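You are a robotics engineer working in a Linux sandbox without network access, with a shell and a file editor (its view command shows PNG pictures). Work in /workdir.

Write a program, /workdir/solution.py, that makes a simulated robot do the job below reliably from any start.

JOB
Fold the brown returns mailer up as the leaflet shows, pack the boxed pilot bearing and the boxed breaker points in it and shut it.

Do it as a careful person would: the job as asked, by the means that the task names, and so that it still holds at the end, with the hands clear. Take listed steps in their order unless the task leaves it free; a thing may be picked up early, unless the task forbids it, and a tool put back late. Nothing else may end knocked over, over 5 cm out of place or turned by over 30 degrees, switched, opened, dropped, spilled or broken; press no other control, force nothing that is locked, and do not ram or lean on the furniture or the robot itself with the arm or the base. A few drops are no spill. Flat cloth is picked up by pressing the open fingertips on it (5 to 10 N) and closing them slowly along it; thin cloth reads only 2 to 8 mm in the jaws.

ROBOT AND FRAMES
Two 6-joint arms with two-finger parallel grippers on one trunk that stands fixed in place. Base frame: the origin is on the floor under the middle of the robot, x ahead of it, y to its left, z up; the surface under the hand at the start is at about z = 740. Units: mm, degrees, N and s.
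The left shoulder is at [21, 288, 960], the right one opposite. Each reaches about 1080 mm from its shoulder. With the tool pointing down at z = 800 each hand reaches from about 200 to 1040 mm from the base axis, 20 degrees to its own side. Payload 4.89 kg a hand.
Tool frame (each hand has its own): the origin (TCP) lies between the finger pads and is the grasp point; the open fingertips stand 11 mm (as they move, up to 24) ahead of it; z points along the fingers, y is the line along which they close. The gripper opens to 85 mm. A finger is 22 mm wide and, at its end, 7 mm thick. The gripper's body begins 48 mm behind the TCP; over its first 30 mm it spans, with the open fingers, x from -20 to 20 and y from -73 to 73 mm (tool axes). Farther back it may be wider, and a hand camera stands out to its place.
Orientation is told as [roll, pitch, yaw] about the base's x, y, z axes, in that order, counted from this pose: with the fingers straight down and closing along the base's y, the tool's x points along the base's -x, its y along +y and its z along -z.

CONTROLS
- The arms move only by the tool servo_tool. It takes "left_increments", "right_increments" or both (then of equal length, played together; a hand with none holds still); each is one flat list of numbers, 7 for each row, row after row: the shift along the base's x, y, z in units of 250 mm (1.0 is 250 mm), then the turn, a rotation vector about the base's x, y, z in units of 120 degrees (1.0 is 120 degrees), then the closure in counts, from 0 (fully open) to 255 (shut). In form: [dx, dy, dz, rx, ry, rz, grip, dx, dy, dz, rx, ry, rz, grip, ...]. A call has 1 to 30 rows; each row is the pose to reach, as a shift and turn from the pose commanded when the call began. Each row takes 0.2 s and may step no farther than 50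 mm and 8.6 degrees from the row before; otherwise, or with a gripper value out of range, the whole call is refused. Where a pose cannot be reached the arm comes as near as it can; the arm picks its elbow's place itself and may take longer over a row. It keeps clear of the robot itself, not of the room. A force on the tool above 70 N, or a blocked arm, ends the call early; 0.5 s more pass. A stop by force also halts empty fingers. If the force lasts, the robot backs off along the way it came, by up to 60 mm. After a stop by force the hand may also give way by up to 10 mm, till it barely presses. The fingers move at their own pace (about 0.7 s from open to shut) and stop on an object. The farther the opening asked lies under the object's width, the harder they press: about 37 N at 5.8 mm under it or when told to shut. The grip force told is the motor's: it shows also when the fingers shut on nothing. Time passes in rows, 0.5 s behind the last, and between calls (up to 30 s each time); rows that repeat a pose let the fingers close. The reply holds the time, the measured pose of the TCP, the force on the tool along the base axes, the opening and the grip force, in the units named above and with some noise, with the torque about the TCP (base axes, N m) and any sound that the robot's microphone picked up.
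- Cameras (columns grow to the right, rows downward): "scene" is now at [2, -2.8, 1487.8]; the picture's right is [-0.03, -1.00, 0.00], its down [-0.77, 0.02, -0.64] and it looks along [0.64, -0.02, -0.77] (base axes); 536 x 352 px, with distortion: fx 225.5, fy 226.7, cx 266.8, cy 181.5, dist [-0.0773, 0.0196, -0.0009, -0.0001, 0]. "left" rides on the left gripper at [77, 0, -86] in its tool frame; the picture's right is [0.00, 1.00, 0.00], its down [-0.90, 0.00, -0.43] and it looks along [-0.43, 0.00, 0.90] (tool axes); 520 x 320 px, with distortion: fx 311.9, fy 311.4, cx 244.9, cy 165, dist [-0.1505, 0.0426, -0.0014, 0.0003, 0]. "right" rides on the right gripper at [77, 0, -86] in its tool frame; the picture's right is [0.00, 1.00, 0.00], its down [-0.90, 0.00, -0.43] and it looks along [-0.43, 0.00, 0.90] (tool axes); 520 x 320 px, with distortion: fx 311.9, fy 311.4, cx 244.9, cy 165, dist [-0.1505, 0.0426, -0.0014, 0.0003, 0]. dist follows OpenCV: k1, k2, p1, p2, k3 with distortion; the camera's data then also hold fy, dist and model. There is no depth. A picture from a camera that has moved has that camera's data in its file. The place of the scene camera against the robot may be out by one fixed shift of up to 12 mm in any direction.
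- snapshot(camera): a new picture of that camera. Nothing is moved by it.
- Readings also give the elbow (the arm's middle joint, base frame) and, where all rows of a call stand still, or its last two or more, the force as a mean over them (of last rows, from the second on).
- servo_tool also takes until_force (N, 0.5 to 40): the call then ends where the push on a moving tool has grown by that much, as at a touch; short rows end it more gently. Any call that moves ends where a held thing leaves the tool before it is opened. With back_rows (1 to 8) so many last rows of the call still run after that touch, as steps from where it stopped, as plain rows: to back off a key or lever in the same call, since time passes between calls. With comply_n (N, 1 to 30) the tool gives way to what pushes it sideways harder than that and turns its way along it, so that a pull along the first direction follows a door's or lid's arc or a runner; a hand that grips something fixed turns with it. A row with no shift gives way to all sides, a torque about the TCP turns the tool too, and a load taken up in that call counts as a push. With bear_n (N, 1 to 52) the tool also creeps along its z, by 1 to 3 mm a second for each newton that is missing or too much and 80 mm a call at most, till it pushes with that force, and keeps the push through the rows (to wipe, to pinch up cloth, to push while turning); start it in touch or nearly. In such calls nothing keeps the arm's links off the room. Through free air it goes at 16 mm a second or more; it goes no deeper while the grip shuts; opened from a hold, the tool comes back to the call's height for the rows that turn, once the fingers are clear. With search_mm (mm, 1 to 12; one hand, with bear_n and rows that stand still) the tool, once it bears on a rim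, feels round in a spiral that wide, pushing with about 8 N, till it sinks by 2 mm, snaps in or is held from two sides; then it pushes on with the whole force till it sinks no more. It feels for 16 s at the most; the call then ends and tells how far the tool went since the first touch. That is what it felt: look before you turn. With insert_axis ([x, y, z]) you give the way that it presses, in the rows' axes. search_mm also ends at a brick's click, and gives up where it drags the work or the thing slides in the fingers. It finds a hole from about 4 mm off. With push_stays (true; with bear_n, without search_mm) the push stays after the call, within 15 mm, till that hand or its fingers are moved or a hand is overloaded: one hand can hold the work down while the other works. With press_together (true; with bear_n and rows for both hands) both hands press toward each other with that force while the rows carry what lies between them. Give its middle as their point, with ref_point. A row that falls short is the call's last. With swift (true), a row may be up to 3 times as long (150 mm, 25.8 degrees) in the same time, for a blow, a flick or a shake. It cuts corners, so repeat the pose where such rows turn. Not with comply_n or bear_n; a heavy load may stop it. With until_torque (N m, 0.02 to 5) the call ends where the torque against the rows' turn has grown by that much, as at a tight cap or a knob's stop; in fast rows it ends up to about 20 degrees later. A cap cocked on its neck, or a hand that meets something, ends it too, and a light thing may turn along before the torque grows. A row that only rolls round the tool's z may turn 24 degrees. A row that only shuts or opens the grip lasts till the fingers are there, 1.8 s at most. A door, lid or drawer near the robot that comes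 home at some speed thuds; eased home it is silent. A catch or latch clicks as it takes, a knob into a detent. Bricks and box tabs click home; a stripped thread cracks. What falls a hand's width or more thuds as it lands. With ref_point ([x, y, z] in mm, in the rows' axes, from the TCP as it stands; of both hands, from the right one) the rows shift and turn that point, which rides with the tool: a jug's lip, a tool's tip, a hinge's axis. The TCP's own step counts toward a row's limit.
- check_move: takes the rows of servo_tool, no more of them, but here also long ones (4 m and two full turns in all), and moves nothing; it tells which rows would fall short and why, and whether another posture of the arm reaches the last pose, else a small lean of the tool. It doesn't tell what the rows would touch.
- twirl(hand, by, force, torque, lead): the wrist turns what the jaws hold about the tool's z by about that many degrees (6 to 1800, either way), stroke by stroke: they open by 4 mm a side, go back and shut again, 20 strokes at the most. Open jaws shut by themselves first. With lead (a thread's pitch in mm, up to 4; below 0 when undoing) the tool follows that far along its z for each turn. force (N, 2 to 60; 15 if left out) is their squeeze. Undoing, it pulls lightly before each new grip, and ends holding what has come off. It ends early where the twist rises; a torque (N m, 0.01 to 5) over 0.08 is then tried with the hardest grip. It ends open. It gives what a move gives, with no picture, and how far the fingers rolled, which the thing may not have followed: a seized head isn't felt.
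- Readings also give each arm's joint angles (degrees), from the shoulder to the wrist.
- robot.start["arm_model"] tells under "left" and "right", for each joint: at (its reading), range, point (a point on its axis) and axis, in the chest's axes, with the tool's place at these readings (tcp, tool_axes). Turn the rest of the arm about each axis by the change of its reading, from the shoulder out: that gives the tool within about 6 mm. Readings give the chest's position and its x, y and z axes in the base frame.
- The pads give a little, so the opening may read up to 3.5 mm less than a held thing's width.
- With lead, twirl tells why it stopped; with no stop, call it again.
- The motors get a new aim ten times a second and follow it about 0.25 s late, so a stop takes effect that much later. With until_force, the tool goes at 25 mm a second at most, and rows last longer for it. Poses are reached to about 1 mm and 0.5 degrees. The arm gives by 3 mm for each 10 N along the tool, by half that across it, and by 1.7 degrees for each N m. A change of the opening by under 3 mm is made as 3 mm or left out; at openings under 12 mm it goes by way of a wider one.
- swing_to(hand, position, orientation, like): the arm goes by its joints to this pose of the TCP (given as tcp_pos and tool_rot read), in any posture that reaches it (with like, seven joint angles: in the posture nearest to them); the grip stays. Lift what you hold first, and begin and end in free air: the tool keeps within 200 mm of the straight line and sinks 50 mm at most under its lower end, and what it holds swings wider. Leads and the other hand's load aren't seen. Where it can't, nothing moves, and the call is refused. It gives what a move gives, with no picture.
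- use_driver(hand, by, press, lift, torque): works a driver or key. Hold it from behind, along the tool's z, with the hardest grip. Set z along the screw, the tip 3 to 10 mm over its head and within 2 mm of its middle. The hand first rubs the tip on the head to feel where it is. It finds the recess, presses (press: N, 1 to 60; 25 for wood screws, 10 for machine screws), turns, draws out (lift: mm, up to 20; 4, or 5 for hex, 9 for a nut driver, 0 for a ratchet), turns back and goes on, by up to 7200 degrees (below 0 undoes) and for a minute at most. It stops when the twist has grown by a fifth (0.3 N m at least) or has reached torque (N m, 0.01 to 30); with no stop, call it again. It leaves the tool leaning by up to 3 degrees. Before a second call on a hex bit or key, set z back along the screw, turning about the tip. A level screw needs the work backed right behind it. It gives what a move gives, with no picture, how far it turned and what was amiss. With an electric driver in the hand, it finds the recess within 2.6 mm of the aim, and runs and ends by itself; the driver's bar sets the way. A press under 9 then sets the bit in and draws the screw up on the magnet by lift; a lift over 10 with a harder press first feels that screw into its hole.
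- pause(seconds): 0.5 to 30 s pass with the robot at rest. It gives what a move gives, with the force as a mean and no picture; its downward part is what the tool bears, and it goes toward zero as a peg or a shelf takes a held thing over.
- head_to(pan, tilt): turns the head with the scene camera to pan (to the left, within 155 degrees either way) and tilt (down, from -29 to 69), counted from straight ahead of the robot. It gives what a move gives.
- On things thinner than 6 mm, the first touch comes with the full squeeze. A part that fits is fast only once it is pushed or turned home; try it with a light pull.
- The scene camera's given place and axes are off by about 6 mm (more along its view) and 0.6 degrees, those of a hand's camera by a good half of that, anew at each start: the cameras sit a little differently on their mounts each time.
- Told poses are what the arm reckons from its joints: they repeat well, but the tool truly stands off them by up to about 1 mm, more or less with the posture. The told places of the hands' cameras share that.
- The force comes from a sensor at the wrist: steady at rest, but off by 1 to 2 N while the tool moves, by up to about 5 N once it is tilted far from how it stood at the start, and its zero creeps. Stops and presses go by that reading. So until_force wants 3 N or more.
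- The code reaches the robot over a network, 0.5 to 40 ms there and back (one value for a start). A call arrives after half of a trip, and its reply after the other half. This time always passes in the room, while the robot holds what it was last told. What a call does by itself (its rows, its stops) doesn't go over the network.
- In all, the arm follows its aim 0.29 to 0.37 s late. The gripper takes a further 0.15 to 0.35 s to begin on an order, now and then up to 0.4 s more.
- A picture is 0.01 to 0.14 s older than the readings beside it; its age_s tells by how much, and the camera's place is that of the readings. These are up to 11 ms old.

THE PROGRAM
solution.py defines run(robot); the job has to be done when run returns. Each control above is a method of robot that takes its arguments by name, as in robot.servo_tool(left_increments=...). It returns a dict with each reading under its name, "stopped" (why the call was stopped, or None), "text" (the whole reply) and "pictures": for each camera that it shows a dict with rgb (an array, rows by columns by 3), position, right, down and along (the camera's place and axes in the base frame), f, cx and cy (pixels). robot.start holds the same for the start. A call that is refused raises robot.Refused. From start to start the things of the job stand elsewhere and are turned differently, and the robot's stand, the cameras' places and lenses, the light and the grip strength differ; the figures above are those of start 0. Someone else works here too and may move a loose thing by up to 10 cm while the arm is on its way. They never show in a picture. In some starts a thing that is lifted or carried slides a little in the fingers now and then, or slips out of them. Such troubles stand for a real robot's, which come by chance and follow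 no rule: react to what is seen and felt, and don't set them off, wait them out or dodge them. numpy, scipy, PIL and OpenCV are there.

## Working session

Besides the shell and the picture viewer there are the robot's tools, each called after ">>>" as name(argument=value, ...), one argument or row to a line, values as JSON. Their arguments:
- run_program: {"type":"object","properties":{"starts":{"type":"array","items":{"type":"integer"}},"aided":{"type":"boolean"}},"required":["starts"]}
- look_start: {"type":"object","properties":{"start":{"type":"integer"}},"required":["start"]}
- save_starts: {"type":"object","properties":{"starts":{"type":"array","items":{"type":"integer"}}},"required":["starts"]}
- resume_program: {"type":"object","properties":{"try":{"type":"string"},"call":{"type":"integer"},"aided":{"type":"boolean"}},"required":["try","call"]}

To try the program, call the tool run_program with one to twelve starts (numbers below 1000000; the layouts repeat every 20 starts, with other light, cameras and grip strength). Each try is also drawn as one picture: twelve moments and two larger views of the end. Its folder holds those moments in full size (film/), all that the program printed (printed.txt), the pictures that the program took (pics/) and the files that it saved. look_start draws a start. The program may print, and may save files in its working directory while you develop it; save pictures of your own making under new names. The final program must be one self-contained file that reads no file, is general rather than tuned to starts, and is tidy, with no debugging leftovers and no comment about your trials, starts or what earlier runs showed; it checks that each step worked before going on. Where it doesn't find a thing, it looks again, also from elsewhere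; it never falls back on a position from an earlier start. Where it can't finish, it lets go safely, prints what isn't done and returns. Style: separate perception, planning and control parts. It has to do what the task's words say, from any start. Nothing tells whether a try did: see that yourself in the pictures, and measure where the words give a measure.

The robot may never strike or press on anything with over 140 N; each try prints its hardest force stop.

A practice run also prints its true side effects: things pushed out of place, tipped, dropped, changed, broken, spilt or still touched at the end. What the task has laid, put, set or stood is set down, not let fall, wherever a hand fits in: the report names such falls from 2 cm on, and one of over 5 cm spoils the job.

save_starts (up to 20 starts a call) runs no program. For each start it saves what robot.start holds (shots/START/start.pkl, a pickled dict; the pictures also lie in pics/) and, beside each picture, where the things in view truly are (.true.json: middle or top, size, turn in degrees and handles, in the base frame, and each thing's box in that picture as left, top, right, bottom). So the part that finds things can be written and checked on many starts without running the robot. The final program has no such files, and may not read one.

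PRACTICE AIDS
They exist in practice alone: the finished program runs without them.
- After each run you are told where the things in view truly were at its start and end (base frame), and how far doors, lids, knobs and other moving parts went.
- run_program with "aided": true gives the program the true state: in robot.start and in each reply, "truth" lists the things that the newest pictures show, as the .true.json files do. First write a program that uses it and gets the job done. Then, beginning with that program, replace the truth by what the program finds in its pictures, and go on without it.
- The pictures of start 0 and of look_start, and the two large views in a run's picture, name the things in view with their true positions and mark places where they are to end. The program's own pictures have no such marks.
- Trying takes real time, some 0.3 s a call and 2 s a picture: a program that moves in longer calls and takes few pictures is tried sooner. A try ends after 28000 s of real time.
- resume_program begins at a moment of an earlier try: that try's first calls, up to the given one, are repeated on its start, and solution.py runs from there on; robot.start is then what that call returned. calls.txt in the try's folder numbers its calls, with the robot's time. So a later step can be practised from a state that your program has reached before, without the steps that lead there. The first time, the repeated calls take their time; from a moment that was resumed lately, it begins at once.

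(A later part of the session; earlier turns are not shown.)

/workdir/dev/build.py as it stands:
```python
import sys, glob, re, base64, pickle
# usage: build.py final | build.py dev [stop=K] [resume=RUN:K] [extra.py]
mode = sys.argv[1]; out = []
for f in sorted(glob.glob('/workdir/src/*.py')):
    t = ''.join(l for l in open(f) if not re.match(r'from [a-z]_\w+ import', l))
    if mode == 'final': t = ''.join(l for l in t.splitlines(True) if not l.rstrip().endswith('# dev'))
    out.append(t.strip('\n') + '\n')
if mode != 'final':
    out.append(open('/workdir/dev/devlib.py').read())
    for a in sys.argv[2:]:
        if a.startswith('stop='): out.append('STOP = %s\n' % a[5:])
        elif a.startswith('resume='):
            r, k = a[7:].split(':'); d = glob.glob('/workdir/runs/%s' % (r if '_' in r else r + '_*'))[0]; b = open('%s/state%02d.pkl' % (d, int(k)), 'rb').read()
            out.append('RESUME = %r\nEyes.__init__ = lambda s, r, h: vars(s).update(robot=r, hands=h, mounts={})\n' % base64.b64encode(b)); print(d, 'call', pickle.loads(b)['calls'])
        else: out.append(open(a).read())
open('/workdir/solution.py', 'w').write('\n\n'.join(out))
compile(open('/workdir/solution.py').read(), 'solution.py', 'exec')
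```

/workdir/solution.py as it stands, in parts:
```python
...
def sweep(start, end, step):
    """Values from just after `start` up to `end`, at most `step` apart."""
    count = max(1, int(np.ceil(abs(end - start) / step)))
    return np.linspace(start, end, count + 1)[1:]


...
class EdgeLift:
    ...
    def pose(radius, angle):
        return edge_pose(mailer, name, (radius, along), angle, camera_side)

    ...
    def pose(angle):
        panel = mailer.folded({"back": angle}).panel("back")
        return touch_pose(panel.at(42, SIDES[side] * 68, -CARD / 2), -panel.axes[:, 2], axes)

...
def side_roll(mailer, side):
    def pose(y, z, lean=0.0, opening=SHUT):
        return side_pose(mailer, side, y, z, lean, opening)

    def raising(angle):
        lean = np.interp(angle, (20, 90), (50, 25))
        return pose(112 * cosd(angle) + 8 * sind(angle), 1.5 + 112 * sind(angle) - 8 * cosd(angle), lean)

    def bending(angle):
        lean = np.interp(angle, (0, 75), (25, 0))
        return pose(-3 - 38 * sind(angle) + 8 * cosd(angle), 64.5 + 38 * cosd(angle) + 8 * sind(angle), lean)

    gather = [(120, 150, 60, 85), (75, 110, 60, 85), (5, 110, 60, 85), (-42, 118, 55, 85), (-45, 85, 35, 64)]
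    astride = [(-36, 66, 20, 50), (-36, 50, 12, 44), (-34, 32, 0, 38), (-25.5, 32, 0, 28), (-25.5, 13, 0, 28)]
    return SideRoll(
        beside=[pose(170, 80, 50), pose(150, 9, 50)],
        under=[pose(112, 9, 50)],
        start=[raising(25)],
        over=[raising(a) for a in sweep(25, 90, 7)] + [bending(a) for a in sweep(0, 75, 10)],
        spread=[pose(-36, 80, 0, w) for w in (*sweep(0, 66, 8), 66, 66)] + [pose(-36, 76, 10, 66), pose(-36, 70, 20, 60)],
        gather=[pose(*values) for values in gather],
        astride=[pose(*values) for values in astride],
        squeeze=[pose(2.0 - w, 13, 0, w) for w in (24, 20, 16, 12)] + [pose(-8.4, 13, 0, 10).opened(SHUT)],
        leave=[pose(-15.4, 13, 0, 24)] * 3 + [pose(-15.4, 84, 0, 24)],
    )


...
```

```bash
cd /workdir && sed -n 1,330p src/e_job.py
```

```text
from c_plan import *  # dev
# ======================================================================================
# The job, step by step
# ======================================================================================

ATTEMPTS = 4
DOUBLE_WALL = 9.4  # what the jaws read on a rolled side
EDGE_STIFFNESS = 1.4  # N for each mm that a pad bites on a flap's edge


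class Job:
    """The state of the job and its steps.

    `mailer` is the mailer as last seen.  `holder` is the hand on its front wall, which grips it as at `held`.
    `cargo` gives, for a hand that carries a part, the pose in which it took the part and the part's width.
    """

    def __init__(self, robot):
        self.hands = Hands(robot)
        self.eyes = Eyes(robot, self.hands)
        self.mailer = Mailer(Frame.flat(600, 0, TABLE, 0))
        self.springy = set()
        self.holder = self.held = self.table = None
        self.boxes, self.cargo, self.packed_from = {}, {}, None
        self.failures = 0

    def steps(self):
        return [
            ("find the mailer and the parts", self.survey),
            ("make room", self.make_room),
            ("raise the front wall", self.raise_front),
            ("raise the back wall", self.raise_back),
            ("fold the left ears in", lambda: self.fold_ears("left")),
            ("fold the right ears in", lambda: self.fold_ears("right")),
            ("roll the right side in", lambda: self.roll_side("right")),
            ("roll the left side in", lambda: self.roll_side("left")),
            *[(f"pack the {part.name}", lambda part=part: self.pack(part)) for part in PARTS],
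            ("fold the right wing in", lambda: self.fold_wing("right")),
            ("fold the left wing in", lambda: self.fold_wing("left")),
            ("tuck the lid in", self.shut_lid),
        ]

    def run(self):
        steps = self.steps()
        for index, (name, step) in enumerate(steps):
            if checkpoint(self, index, name): continue  # dev
            if not self.attempt(name, step):
                self.withdraw("left", "right")
                print("Not done:", "; ".join(name for name, _ in steps[index:]))
                return
        print("The mailer is folded, packed and shut.")

    def attempt(self, name, step):
        for self.failures in range(ATTEMPTS):
            try:
                if self.failures and self.table:
                    self.look(*self.free)
                step()
                return True
            except (Trouble, self.hands.robot.Refused) as trouble:
                print(f"Could not {name}: {trouble}")
                st(self, 'TROUBLE %s' % trouble)  # dev
                self.withdraw(*self.free)
        return False

    @property
    def free(self):
        return [hand for hand in SIDES if hand != self.holder]

    # ---- looking -----------------------------------------------------------------------

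    def look(self, *cameras, shapes=()):
        """Bring the mailer up to date from the scene camera and these; `shapes` are others that it may have."""
        pictures = self.eyes.take("scene", *cameras)
        found = locate_mailer(self.mailer, pictures, sorted(self.springy), shapes)
        if found is None:
            self.withdraw(*self.free)
            pictures = self.eyes.take("scene", *self.free)
            found = locate_mailer(self.mailer, pictures, sorted(self.springy), shapes, shift=204.0, swing=90.0)
            self.mailer = found or self.mailer
            raise Trouble("the mailer had to be sought")
        self.mailer = found
        seen(self, pictures)  # dev
        return pictures

    def watch(self, *hands, shapes=(), bearing=FRONT_CORNER):
        self.hands.move({hand: [watch_pose(self.mailer, hand, bearing)] for hand in hands}, settle=1)
        return self.look(*hands, shapes=shapes)

    def sprung(self, name, top):
        """The shapes to reckon with for a crease that may have been bent before."""
        return bends(name, range(0, top + 1, 5)) if name in self.springy else ()

    def note(self, angles, springy=True):
        """Record where creases should now stand, and whether they are free to spring about."""
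        self.mailer = self.mailer.folded(angles)
        self.springy = self.springy | set(angles) if springy else self.springy - set(angles)

    def seek(self, part, pictures):
        for picture in pictures:
            box = find_part(part, picture, self.mailer)
            if box:
                seen_part(part, box, picture)  # dev
                return box
        return None

    def find(self, part):
        """Find a part on the table: with the scene camera, or else from over either side."""
        box = self.seek(part, self.eyes.take("scene"))
        for x, distance in ((640, 470), (720, 420), (540, 420)):
            if box is None:
                views = {h: [view_pose(vec(x, s * 340, TABLE), -EX, 25, distance)] for h, s in SIDES.items()}
                self.hands.move(views, settle=1)
                box = self.seek(part, self.eyes.take("left", "right", "scene"))
        expect(box, f"the {part.name} is not to be seen")
        return box

    # ---- holding -----------------------------------------------------------------------

    def gripping(self, hand, thickness=CARD):
        return abs(self.hands.width(hand) - thickness) < 1.5 + 0.05 * thickness

    def locked(self, side):
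        return self.mailer.angle(side + " inner") > 80

    def hold(self, hand, angle):
        """Have this hand hold the front wall at `angle`, taking it over from the other one if need be."""
        hands = self.hands
        if self.holder and not self.gripping(self.holder):
            self.let_go()
        if self.holder == OTHER[hand]:
            self.bend_front(85)
            grip = front_grip(self.mailer, hand, 85, 30)
            hands.go(hand, grip.backed(60).moved(30 * EZ), grip.backed(45))
            hands.enter(hand, grip)
            hands.jaws(SHUT, hand)
            expect(self.gripping(hand), "the front wall was missed")
            self.let_go()
            self.take_front(hand, 85)
        elif self.holder is None:
            self.watch("left", "right", shapes=self.sprung("front", 95))
            self.grip_front(hand, np.clip(self.mailer.angle("front") + 12, 50, 90))
        self.bend_front(angle)

    def grip_front(self, hand, angle):
        grip = front_grip(self.mailer, hand, angle, 50)
        self.hands.go(hand, grip.backed(40).moved(30 * EZ), grip.backed(40))
        self.hands.enter(hand, grip)
        self.hands.jaws(SHUT, hand)
        expect(self.gripping(hand), "the front wall was missed")
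        self.take_front(hand, angle)

    def take_front(self, hand, angle):
        self.holder, self.held = hand, self.mailer
        self.note({"front": angle}, springy=False)
        st(self, 'holding')  # dev

    def bend_front(self, angle):
        if abs(angle - self.mailer.angle("front")) > 1:
            angles = sweep(self.mailer.angle("front"), angle, 7)
            self.hands.go(self.holder, *[front_grip(self.held, self.holder, a) for a in angles])
            self.note({"front": angle}, springy=False)

    def carry(self, x):
        """Slide the mailer by its front wall to lie straight, `x` ahead of the robot."""
        goal = self.mailer.placed(x, 0, 0)
        if not self.mailer.frame.near(goal.frame, 10, 3):
            grip = self.mailer.frame.local(self.held.frame.origin)
            self.held = goal.placed(*goal.frame.place(grip)[:2], self.held.frame.yaw - self.mailer.frame.yaw)
            self.mailer = goal
            self.hands.go(self.holder, front_grip(self.held, self.holder, goal.angle("front")), step=12, twist=4)
            expect(self.gripping(self.holder), "the front wall slipped out")

    def let_go(self):
        if self.holder:
            hand, self.holder = self.holder, None
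            self.hands.jaws(26, hand)
            self.hands.go(hand, self.hands.pose[hand].backed(65))
            if not any(map(self.locked, SIDES)):
                self.note({"front": 45})

    def withdraw(self, *hands):
        """Open these hands and take them straight back and up, whatever they were doing."""
        for hand in hands:
            try:
                if hand == self.holder:
                    self.let_go()
                if hand in self.cargo:
                    self.put_back(hand)
                pose = self.hands.pose[hand]
                if pose.position[2] < TABLE + 260:
                    pose = pose.opened(min(85.0, self.hands.width(hand) + 14))
                    self.hands.go(hand, pose, pose, pose.backed(30), step=10)
                    pose = pose.backed(80)
                    self.hands.go(hand, pose, pose.moved(max(0, TABLE + 260 - pose.position[2]) * EZ))
                self.hands.go(hand, watch_pose(self.mailer, hand))
            except (Trouble, self.hands.robot.Refused) as trouble:
                print(f"The {hand} hand was held up: {trouble}")

    # ---- getting ready -----------------------------------------------------------------

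    def survey(self):
        """Find the flat mailer, and calibrate the cameras on it."""
        self.eyes.mounts.update({camera: np.zeros(6) for camera in CAMERAS})
        self.eyes.table = None
        first = self.eyes.take("scene")
        before = locate_mailer(search_mailer(self.mailer, first, 240.0, 180.0), first)
        expect(before, "the mailer is not to be seen")
        self.mailer, pictures = before, []
        for views in zip(*[survey_poses(before, hand) for hand in SIDES]):
            self.hands.move({hand: [view] for hand, view in zip(SIDES, views)}, settle=2)
            pictures += self.eyes.take(*SIDES)
        scene = self.eyes.take("scene")
        expect(fit_mailer(before, scene).frame.near(before.frame, 4, 1.5), "the mailer was moved")
        rough = locate_mailer(before, pictures, shift=36.0, swing=6.0)
        expect(rough, "the mailer is not to be seen")
        self.mailer = calibrate(rough, before, pictures + scene)
        seen(self, pictures + scene); log('      mounts', {k: v.round(1).tolist() for k, v in self.eyes.mounts.items()})  # dev
        expect(all(agreement(self.mailer, [picture]) > 0.6 for picture in pictures + scene), "the views do not agree")
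        self.table = self.eyes.table = map_table(scene[0], self.mailer)
        self.boxes = {part: self.seek(part, scene + pictures) or self.find(part) for part in PARTS}
        log('      table', self.table.front, self.table.back, stations(self.table))  # dev

    def make_room(self):
        """Set any part that lies in the way of the folding aside."""
        hands, area = self.hands, work_area(self.mailer, self.table)

        def in_the_way(part):
            return area[tuple(grid_cell(self.boxes[part].frame.origin))] < 45

        for part in filter(in_the_way, PARTS):
            others = [box for other, box in self.boxes.items() if other is not part]
            spot = parking_spot(self.boxes[part], area, self.table, others)
            expect(spot is not None, "there is no room")
            hand, box = self.pick(part)
            down = hands.pose[hand].moved((spot - box.frame.origin) * [1, 1, 0])
            hands.go(hand, hands.pose[hand].moved(18 * EZ), down.moved(18 * EZ), step=20)
            self.set_down(hand, down, 16)
            hands.go(hand, hands.pose[hand].backed(130), settle=1)
            self.boxes[part] = self.seek(part, self.eyes.take(hand)) or self.find(part)
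            expect(not in_the_way(part), f"the {part.name} is still in the way")

    def straighten(self):
        """Slide the flat mailer under two fingertips to where it is folded."""
        hands, x = self.hands, stations(self.table)[0]
        for _ in range(9):
            aimed = self.mailer
            hands.move({hand: [drag_pose(aimed, hand, 80)] for hand in SIDES}, settle=1)
            self.look("left", "right")
            if self.mailer.frame.near(aimed.placed(x, 0, 0).frame, 15, 5):
                return
            if self.mailer.frame.near(aimed.frame, 30, 15):
                hands.move({hand: [drag_pose(self.mailer, hand, 8)] for hand in SIDES})
                hands.move({hand: [drag_pose(self.mailer, hand, -4)] for hand in SIDES}, step=6, settle=1)
                st(self, 'pressed')  # dev
                pressed = self.mailer
                self.look("left", "right")
                if self.mailer.frame.near(pressed.frame, 15, 8):
                    self.mailer, stroke = drag_stroke(pressed, x)
                    paths = {hand: [drag_pose(mailer, hand, -4) for mailer in stroke] for hand in SIDES}
                    hands.move(paths, step=14, settle=1, until_force=40.0)
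                    st(self, 'dragged')  # dev
                hands.move({hand: [hands.pose[hand].backed(30)] for hand in SIDES})
        raise Trouble("the mailer does not come straight")

    # ---- folding -----------------------------------------------------------------------

    def lift_edge(self, hand, lift, push):
        """Press a pad against a flat flap's edge with `push` newtons, and raise the flap by it."""
        hands, deeper = self.hands, 0.0
        hands.go(hand, lift.beside.moved(20 * EZ))
        hands.go(hand, lift.beside, step=8, settle=2)
        idle = hands.force(hand)
        hands.go(hand, lift.bite, step=5, settle=2)
        for _ in range(3):
            missing = push - (hands.force(hand) - idle) @ lift.outward
            st(self, 'bite %.1f' % missing)  # dev
            if abs(missing) < 1.5:
                break
            deeper = np.clip(deeper + missing / EDGE_STIFFNESS, -4.0, 7.0)
            hands.go(hand, lift.bite.moved(-deeper * lift.outward), step=5, settle=2)
        expect(missing < push / 2, "the pad found no hold on the edge")
        hands.go(hand, *[pose.moved(-deeper * lift.outward) for pose in lift.lift], step=9)
        st(self, 'lifted')  # dev
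        hands.go(hand, *[pose.moved(-deeper * lift.outward) for pose in lift.release], step=12)

    def raise_front(self):
        hands = self.hands

        def plan():
            return edge_lift(self.mailer, "front", WALL, 30, 1, 80, 8)

        self.straighten()
        aimed = self.mailer
        pin = pin_pose(aimed, "left", (5, 20))
        hands.move({"left": [pin.moved(60 * EZ), pin.moved(8 * EZ)], "right": [plan().beside.moved(110 * EZ)]})
        hands.go("left", pin.moved(-15 * EZ), step=8, settle=2)
        self.look("right", shapes=self.sprung("front", 60))
        expect(self.mailer.frame.near(aimed.frame, 12, 5), "the mailer was moved")
        if self.mailer.angle("front") < 25:
            self.lift_edge("right", plan(), 12.0 + 2 * self.failures)
            self.note({"front": 35})
            hands.go("right", hands.pose["right"].backed(8))
        self.grip_front("right", 48)
        hands.go("left", pin.moved(30 * EZ), pin.backed(130))
        self.bend_front(80)

    def raise_back(self):
        """Raise the back wall by its ear, and fold it so far over that it springs back to upright."""
        hands, ear = self.hands, "left back ear"
        if "back" in self.springy:
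            self.let_go()
            self.watch("left", "right", shapes=self.sprung("back", 95))
        if self.mailer.angle("back") < 30:
            self.lift_back()
        else:
            grip = back_ear_grip(self.mailer, "left", self.mailer.angle("back"), self.mailer.angle(ear), 30)
            hands.go("left", grip.backed(60).moved(vec(0, 40, 60)), grip.backed(50))
            hands.enter("left", grip)
            hands.jaws(SHUT, "left")
            expect(self.gripping("left"), "the back ear was missed")
        mailer = self.mailer
        hands.go("left", *[overfold_grip(mailer, "left", a) for a in sweep(mailer.angle("back"), 140, 5)])
        hands.go("left", *[overfold_grip(mailer, "left", a) for a in sweep(140, 164, 2)])
        hands.wait(8)
        st(self, 'over')  # dev
        hands.go("left", *[overfold_grip(mailer, "left", a) for a in sweep(164, 96, 5)])
        hands.jaws(30, "left")
        hands.go("left", hands.pose["left"].backed(60), hands.pose["left"].backed(60).moved(vec(0, 40, 110)))
        self.note({"back": 93, "front": 37, ear: -8, "right back ear": -28, "lid": 0})
```

```bash
cd /workdir && sed -n 331,620p src/e_job.py
```

```text
        self.watch("left", "right")
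        expect(self.mailer.angle("back") > 88, "the back wall leans backward")

    def lift_back(self):
        """Lift the left back ear off the table, grip it and raise the back wall by it."""
        hands, ear = self.hands, "left back ear"

        def plan():
            return edge_lift(self.mailer, ear, EAR, -25, 1, 75, 9)

        self.hold("right", 80)
        self.carry(stations(self.table)[1])
        hands.go("left", plan().beside.moved(110 * EZ), settle=1)
        self.look("left", shapes=self.sprung(ear, 60))
        if self.mailer.angle(ear) < 25:
            self.lift_edge("left", plan(), 9.5 + 1.5 * self.failures)
            self.note({ear: 35})
        mailer = self.mailer
        closing = [back_ear_grip(mailer, "left", 0, *values) for values in ((52, 40), (56, 26), (60, 10))]
        hands.go("left", hands.pose["left"].backed(15), closing[0].backed(45))
        hands.go("left", closing[0].backed(15), closing[1].backed(6), closing[2], step=8)
        hands.jaws(SHUT, "left")
        st(self, 'ear grip')  # dev
        expect(self.gripping("left"), "the back ear was missed")
        hands.go("left", *[back_ear_grip(mailer, "left", a, 60 * (1 - ramp(a, 10, 90))) for a in sweep(0, 96, 6)])
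        st(self, 'wall up')  # dev
        self.note({"back": 96, ear: 0})
        self.bend_front(60)
        self.let_go()
        hands.go("right", hands.pose["right"].moved(vec(0, -130, 30)), watch_pose(mailer, "right"))
        expect(self.gripping("left"), "the back ear slipped out")

    def fold_ears(self, side):
        hands = self.hands
        self.hold(OTHER[side], 75)
        self.carry(stations(self.table)[2])
        self.watch(side)
        for wall in ("back", "front"):
            push, leave = ear_push(self.mailer, side, wall)
            hands.go(side, push[0].moved(vec(0, SIDES[side] * 40, 40)), push[0])
            hands.go(side, *push[1:], step=14, settle=6)
            st(self, wall + ' ear')  # dev
            hands.go(side, *leave, step=25)
            self.note({f"{side} {wall} ear": 86}, springy=False)
        self.nudge_back(side)
        pictures = self.watch(side, bearing=REAR_CORNER)
        for ear in (side + " back ear", side + " front ear"):
            expect(best_shape(self.mailer, bends(ear, (20, 0, -25)), pictures).angle(ear) > 50, f"the {ear} sticks out")

    def nudge_back(self, hand):
        """Nudge the back wall upright: its ears stand too high for the side flaps while it leans."""
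        hands, nudge = self.hands, wall_nudge(self.mailer, hand)
        hands.go(hand, nudge[0].moved(vec(0, SIDES[hand] * 30, 30)), *nudge[:2])
        hands.go(hand, nudge[2], step=8, settle=1)
        hands.go(hand, *nudge[3:], step=20)
        self.note({"back": 92})
        hands.go(hand, hands.pose[hand].moved(vec(0, SIDES[hand] * 20, 90)))

    def roll_side(self, side):
        hands, clicks = self.hands, self.hands.clicks
        if self.holder != OTHER[side] or self.failures:
            self.hold(OTHER[side], 90)
            self.watch(side, shapes=side_shapes(side) if self.failures else ())
        if self.mailer.angle("back") < 85:
            self.nudge_back(side)
            self.watch(side, bearing=REAR_CORNER)
        if not self.locked(side):
            self.double_side(side)
        for along in (0, -22, 15):
            rim = rim_pose(self.mailer, side, along)
            hands.go(side, rim.moved(14 * EZ), settle=2)
            hands.go(side, rim.moved(-11 * EZ), step=4, settle=2)
            st(self, 'rim')  # dev
            hands.go(side, rim.moved(14 * EZ))
            if hands.clicks > clicks:
                break
        hands.go(side, rim.moved(70 * EZ), rim.moved(vec(-40, SIDES[side] * 50, 130)))
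        if hands.clicks == clicks:
            self.watch(side, shapes=side_shapes(side))
            expect(self.locked(side), "the tabs did not catch")
        walls = ("front", "back", *[f"{side} {name}" for name in ("front ear", "back ear", "outer", "top", "inner")])
        self.note(dict.fromkeys(walls, 90), springy=False)

    def double_side(self, side):
        """Roll a side flap over the ears and squeeze it double."""
        hands, roll = self.hands, side_roll(self.mailer, side)
        if self.mailer.angle(side + " top") < 40:
            self.raise_side(side, roll)
            approach = roll.spread
        else:
            hands.go(side, *roll.gather[:2])
            approach = roll.gather[2:]
        self.note(side_shape(side, 50, 53, 30))
        hands.go(side, *approach, *roll.astride, step=6, twist=5)
        st(self, 'astride')  # dev
        hands.go(side, *roll.squeeze, settle=4)
        st(self, 'squeezed')  # dev
        doubled = self.gripping(side, DOUBLE_WALL)
        hands.go(side, *roll.leave)
        expect(doubled, "the side did not fold double")
        self.note(side_shape(side, 90, 90, 90))

    def raise_side(self, side, roll):
        """Tip the mailer to get a finger under a side flap, and push the flap up and over."""
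        hands, holder = self.hands, OTHER[side]
        wall, tip = (90, 7) if self.locked(holder) else (60, 10)
        hands.move({holder: [front_grip(tipped(self.held, side, tip), holder, wall)], side: roll.beside}, step=30)
        hands.go(side, *roll.under, step=15)
        st(self, 'under')  # dev
        hands.move({holder: [front_grip(self.held, holder, max(wall, 80))], side: roll.start}, step=10)
        hands.move({holder: [front_grip(self.held, holder, 90)], side: roll.over})
        self.note({"front": 90}, springy=False)
        self.note(side_shape(side, 48, 25, 0))
        st(self, 'over')  # dev

    # ---- packing -----------------------------------------------------------------------

    def close_in(self, part, hand):
        """Bring the open jaws just over a part, following it if it is moved; returns its place."""
        hands, box = self.hands, self.boxes[part]
        for _ in range(5):
            hover = part_grip(box, hand).opened(85.0).backed(120)
            high = max(0.0, hands.pose[hand].position[2] - hover.position[2])
            hands.go(hand, hover.moved(min(high, 140) * EZ), hover, settle=1)
            aimed, box = box, self.seek(part, self.eyes.take(hand))
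            if box is None:
                hands.go(hand, hover.backed(140))
                box = self.find(part)
            elif box.frame.near(aimed.frame, 25, 360):
                hands.go(hand, part_grip(box, hand).backed(box.size[2] + 12), settle=1)
                close = self.seek(part, self.eyes.take(hand))
                if close and close.frame.near(box.frame, 7, 12, 90):
                    return box
        raise Trouble(f"the {part.name} does not stay in view")

    def pick(self, part):
        """Grip a part where it lies, with the hand on its side; returns that hand and the part's place."""
        hands, hand = self.hands, "left" if self.boxes[part].frame.origin[1] > 0 else "right"
        self.boxes[part] = box = self.close_in(part, hand)
        hands.enter(hand, part_grip(box, hand))
        hands.jaws(SHUT, hand)
        st(self, 'picked')  # dev
        expect(self.gripping(hand, box.size[1] - 1), f"the {part.name} was missed")
        self.cargo[hand] = hands.pose[hand], box.size[1]
        return hand, box

    def carrying(self, hand):
        return self.gripping(hand, self.cargo[hand][1] - 1)

    def set_down(self, hand, pose, play):
        """Lower the carried part to `pose`, or till it bears, and open the jaws by `play`."""
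        hands = self.hands
        expect(self.carrying(hand), "the part slipped out")
        hands.feel(hand, pose, 5.0)
        st(self, 'down')  # dev
        hands.go(hand, hands.pose[hand].opened(self.cargo.pop(hand)[1] + play), settle=3)
        hands.go(hand, hands.pose[hand].backed(25), step=12)

    def put_back(self, hand):
        """Return the carried part, if it is still in the jaws, to where it was taken from."""
        if self.carrying(hand):
            pose, taken = self.hands.pose[hand], self.cargo[hand][0]
            high = pose.backed(max(0.0, TABLE + 130 - pose.position[2]))
            self.hands.go(hand, high, taken.backed(high.position[2] - taken.position[2]), taken.backed(25), step=25)
            self.set_down(hand, taken, 16)
        self.cargo.pop(hand, None)

    def pack(self, part):
        hands = self.hands
        self.let_go()
        self.watch("left", "right")
        self.boxes[part] = self.find(part)
        if self.mailer.outside(self.boxes[part].frame.origin) > 0:
            hand = self.put_in(part)
        else:
            hand = "left"
            st(self, 'TROUBLE found inside')  # dev
        hands.go(hand, peek_pose(self.mailer, hand), settle=1)
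        box = self.seek(part, self.look(hand)[::-1])
        expect(box and self.mailer.outside(box.frame.origin) < -15, f"the {part.name} is not in the box")
        self.boxes[part] = box
        hands.go(hand, watch_pose(self.mailer, hand))

    def put_in(self, part):
        hands = self.hands
        hand, box = self.pick(part)
        side, width = OTHER.get(self.packed_from, hand), box.size[1]
        rest = part_rest(self.mailer, side, width)
        gate = Pose(self.mailer.frame.at(-25, SIDES[hand] * 230, 115), rest.axes, SHUT)
        hands.go(hand, hands.pose[hand].backed(60), gate, step=30, settle=1)
        expect(self.carrying(hand), "the part slipped out")
        self.look(OTHER[hand])
        rest = part_rest(self.mailer, side, width)
        hands.go(hand, rest.backed(95).moved(-20 * self.mailer.frame.axes[:, 0]), rest.backed(82), step=30)
        hands.enter(hand, rest.backed(37))
        self.set_down(hand, rest, 7)
        hands.go(hand, rest.opened(width + 7).backed(110), step=15)
        self.packed_from = side
        hands.go(hand, hands.pose[hand].moved(vec(-40, 0, 40)))
        return hand

    # ---- shutting ----------------------------------------------------------------------

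    def fold_wing(self, side):
        hands, holder, wing = self.hands, OTHER[side], side + " wing"
        grip = side_grip(self.mailer, holder, 30)
        hands.go(holder, grip.backed(60).moved(30 * EZ), grip.backed(45))
        hands.enter(holder, grip)
        hands.jaws(SHUT, holder)
        expect(self.gripping(holder, DOUBLE_WALL), "the side wall was missed")
        push, leave = wing_push(self.mailer, side)
        hands.go(side, push[0].moved(vec(-60, SIDES[side] * 50, 60)), push[0])
        hands.go(side, *push[1:], step=14, settle=1)
        st(self, 'wing')  # dev
        hands.go(side, *leave, step=25)
        self.note({wing: 86})
        hands.jaws(28, holder)
        hands.move({holder: [hands.pose[holder].backed(70)], side: [hands.pose[side].moved(vec(-40, 0, 40))]})
        pictures = self.watch("left", "right")
        expect(best_shape(self.mailer, bends(wing, (30, 0)), pictures).angle(wing) > 50, f"the {wing} sticks out")

    def shut_lid(self):
        """Pin the mailer by its right wall while the left hand tucks the lid in and presses it home."""
        hands = self.hands
        if self.failures:
            self.watch("left", "right", shapes=bends("lid", range(0, 91, 5)))
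        pin = rim_pin(self.mailer, "right")
        hands.go("right", pin.backed(110), pin.backed(60), pin.moved(15 * EZ))
        hands.go("right", pin.moved(-19 * EZ), step=10, settle=1)
        st(self, 'pinned')  # dev
        expect(hands.force("right")[2] > 15, "the side wall was missed")
        if self.mailer.angle("tuck") < 30:
            self.fold_tuck()
        home = lid_home(self.mailer, "left")
        if self.mailer.angle("lid") < 65:
            self.lower_lid()
        else:
            hands.go("left", home[0].moved(110 * EZ), home[0].moved(20 * EZ))
        self.note(dict.fromkeys(("lid", "tuck", "left wing", "right wing"), 90), springy=False)
        for pose in home:
            hands.go("left", pose, step=8, twist=4, settle=1)
            st(self, 'home')  # dev
            if np.linalg.norm(hands.force("left")) > 25:
                break
        hands.wait(6)
        hands.go("left", hands.pose["left"].moved(15 * EZ), step=4)
        hands.move({"left": [hands.pose["left"].moved(80 * EZ)], "right": [pin.moved(10 * EZ), pin.backed(80)]})
        self.watch("left", "right", shapes=bends("lid", range(0, 86, 5)), bearing=REAR_CORNER)
        expect(self.mailer.angle("lid") > 84, "the lid did not stay shut")

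    def fold_tuck(self):
        """Fold the tuck flap well over, swinging the lid backward to keep the hand high."""
        hands, mailer = self.hands, self.mailer
        grip = tuck_grip(mailer, "left", 0, 0, 36)
        hands.go("left", grip.backed(110), grip.backed(60))
        hands.go("left", grip, step=10)
        hands.jaws(SHUT, "left")
        expect(self.gripping("left"), "the tuck flap was missed")
        hands.go("left", *[tuck_grip(mailer, "left", -40 * a / 112, a) for a in sweep(0, 112, 10)])
        self.note({"tuck": 55, "lid": -2})
        st(self, 'tuck')  # dev
        hands.go("left", *[tuck_grip(mailer, "left", -40 + 45 * s, 112 - 57 * s) for s in sweep(0, 1, 0.15)])
        hands.jaws(40, "left")
        hands.go("left", hands.pose["left"].backed(55), hands.pose["left"].backed(55).moved(70 * EZ))

    def lower_lid(self):
        """Take the ridge of lid and tuck flap between the jaws, and steer the flap in behind the front wall."""
        hands, catch = self.hands, lid_catch(self.mailer, "left")
        hands.go("left", catch[0].moved(85 * EZ), catch[0].moved(30 * EZ))
        hands.go("left", catch[0], step=10)
        hands.go("left", *catch[1:], step=4, twist=3, settle=1)
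        self.note({"tuck": 60, "lid": 25})
        st(self, 'caught')  # dev
        courses = (lid_steer(self.mailer, "left", extra) for extra in (0, 8, 14))
        expect(any(map(self.steer_tuck, courses)), "the tuck flap is stuck")

    def steer_tuck(self, poses):
        """Lower the pinched ridge; False, and back at the first pose, if the tuck flap lands on the rim."""
        for index, pose in enumerate(poses):
            self.hands.go("left", pose, step=8, twist=4, settle=1)
            st(self, 'steer')  # dev
            if np.linalg.norm(self.hands.force("left")) > 12:
                self.hands.go("left", *poses[index::-1], step=8, twist=4)
                return False
        return True


def run(robot):
    robot = Counted(robot)  # dev
    Job(robot).run()
```

```bash
cd /workdir && python3 - <<'E'
import sys
sys.path.insert(0,'dev'); from ed import *
sub(C,'''    astride = [(-36, 66, 20, 50),''','''    spread = [(-36, 80, 0, w) for w in (*sweep(0, 66, 8), 66, 66)] + [(-36, 76, 10, 66), (-36, 70, 20, 60)]
    astride = [(-36, 66, 20, 50),''')
sub(C,'''spread=[pose(-36, 80, 0, w) for w in (*sweep(0, 66, 8), 66, 66)] + [pose(-36, 76, 10, 66), pose(-36, 70, 20, 60)],''','''spread=[pose(*values) for values in spread],''')
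E
python3 dev/build.py final && awk 'length>120 {print FILENAME": "FNR": "length}' solution.py; python3 dev/build.py dev; grep -n "FAULTS\|resume" solution.py | head; cat dev/brief.sh; ls dev runs | head -120
```

```text
#!/bin/bash
# brief.sh RUN... : only the lines that matter
for r in "$@"; do for d in /workdir/runs/${r}*; do echo "=== $d"; grep -E "^==|TROUBLE|!!" $d/log.txt | grep -v "held thing left" | grep -v "changed by as much" | grep -B1 -E "TROUBLE|!!" | grep -v '^--' | cut -c1-200; tail -1 $d/log.txt | cut -c1-150; done; done
dev:
brief.sh
build.py
c1.py
c2.py
c3.py
c4.py
c5.py
col.py
devlib.py
dry.py
e1.py
e2.py
e3.py
e4.py
e5.py
e6.py
e7.py
e8.py
ed.py
final_060.py
gen_drag.py
lib0.py
lib1.py
model.py
p0.py
parts.py
refine.py
show.py
src_060
src_ctx4
t1.py
t2.py
t3.py
unused.py
vis.py
x1.py
x2.py
x3.py
x_drag.py
x_f.py
x_fault.py

runs:
002_start0
003_start0
004_start0
005_start0
006_start0
007_start0
008_start0
009_start0
010_start0
011_start0
012_start0
013_start0
014_start0
015_start0
016_start0
017_start0
018_start0
019_start0
020_start0
021_start0
022_start0
023_start0
024_start0
025_start0
026_start0
027_start0
028_start0
029_start0
030_start0
031_start0
032_start0
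033_start0
034_start0
035_start0
036_start0
037_start0
038_start0
039_start0
040_start0
041_start0
042_start0
043_start0
044_start0
045_start0
046_start0
047_start0
048_start0
049_start0
050_start10
050_start9
051_start9
052_start10
053_start101
053_start102
053_start103
053_start104
053_start105
053_start106
054_start101
054_start102
056_start102
056_start103
056_start104
056_start105
056_start106
056_start107
057_start104
058_start103
058_start108
058_start111
058_start112
058_start113
058_start114
059_start108
060_start115
060_start116
```

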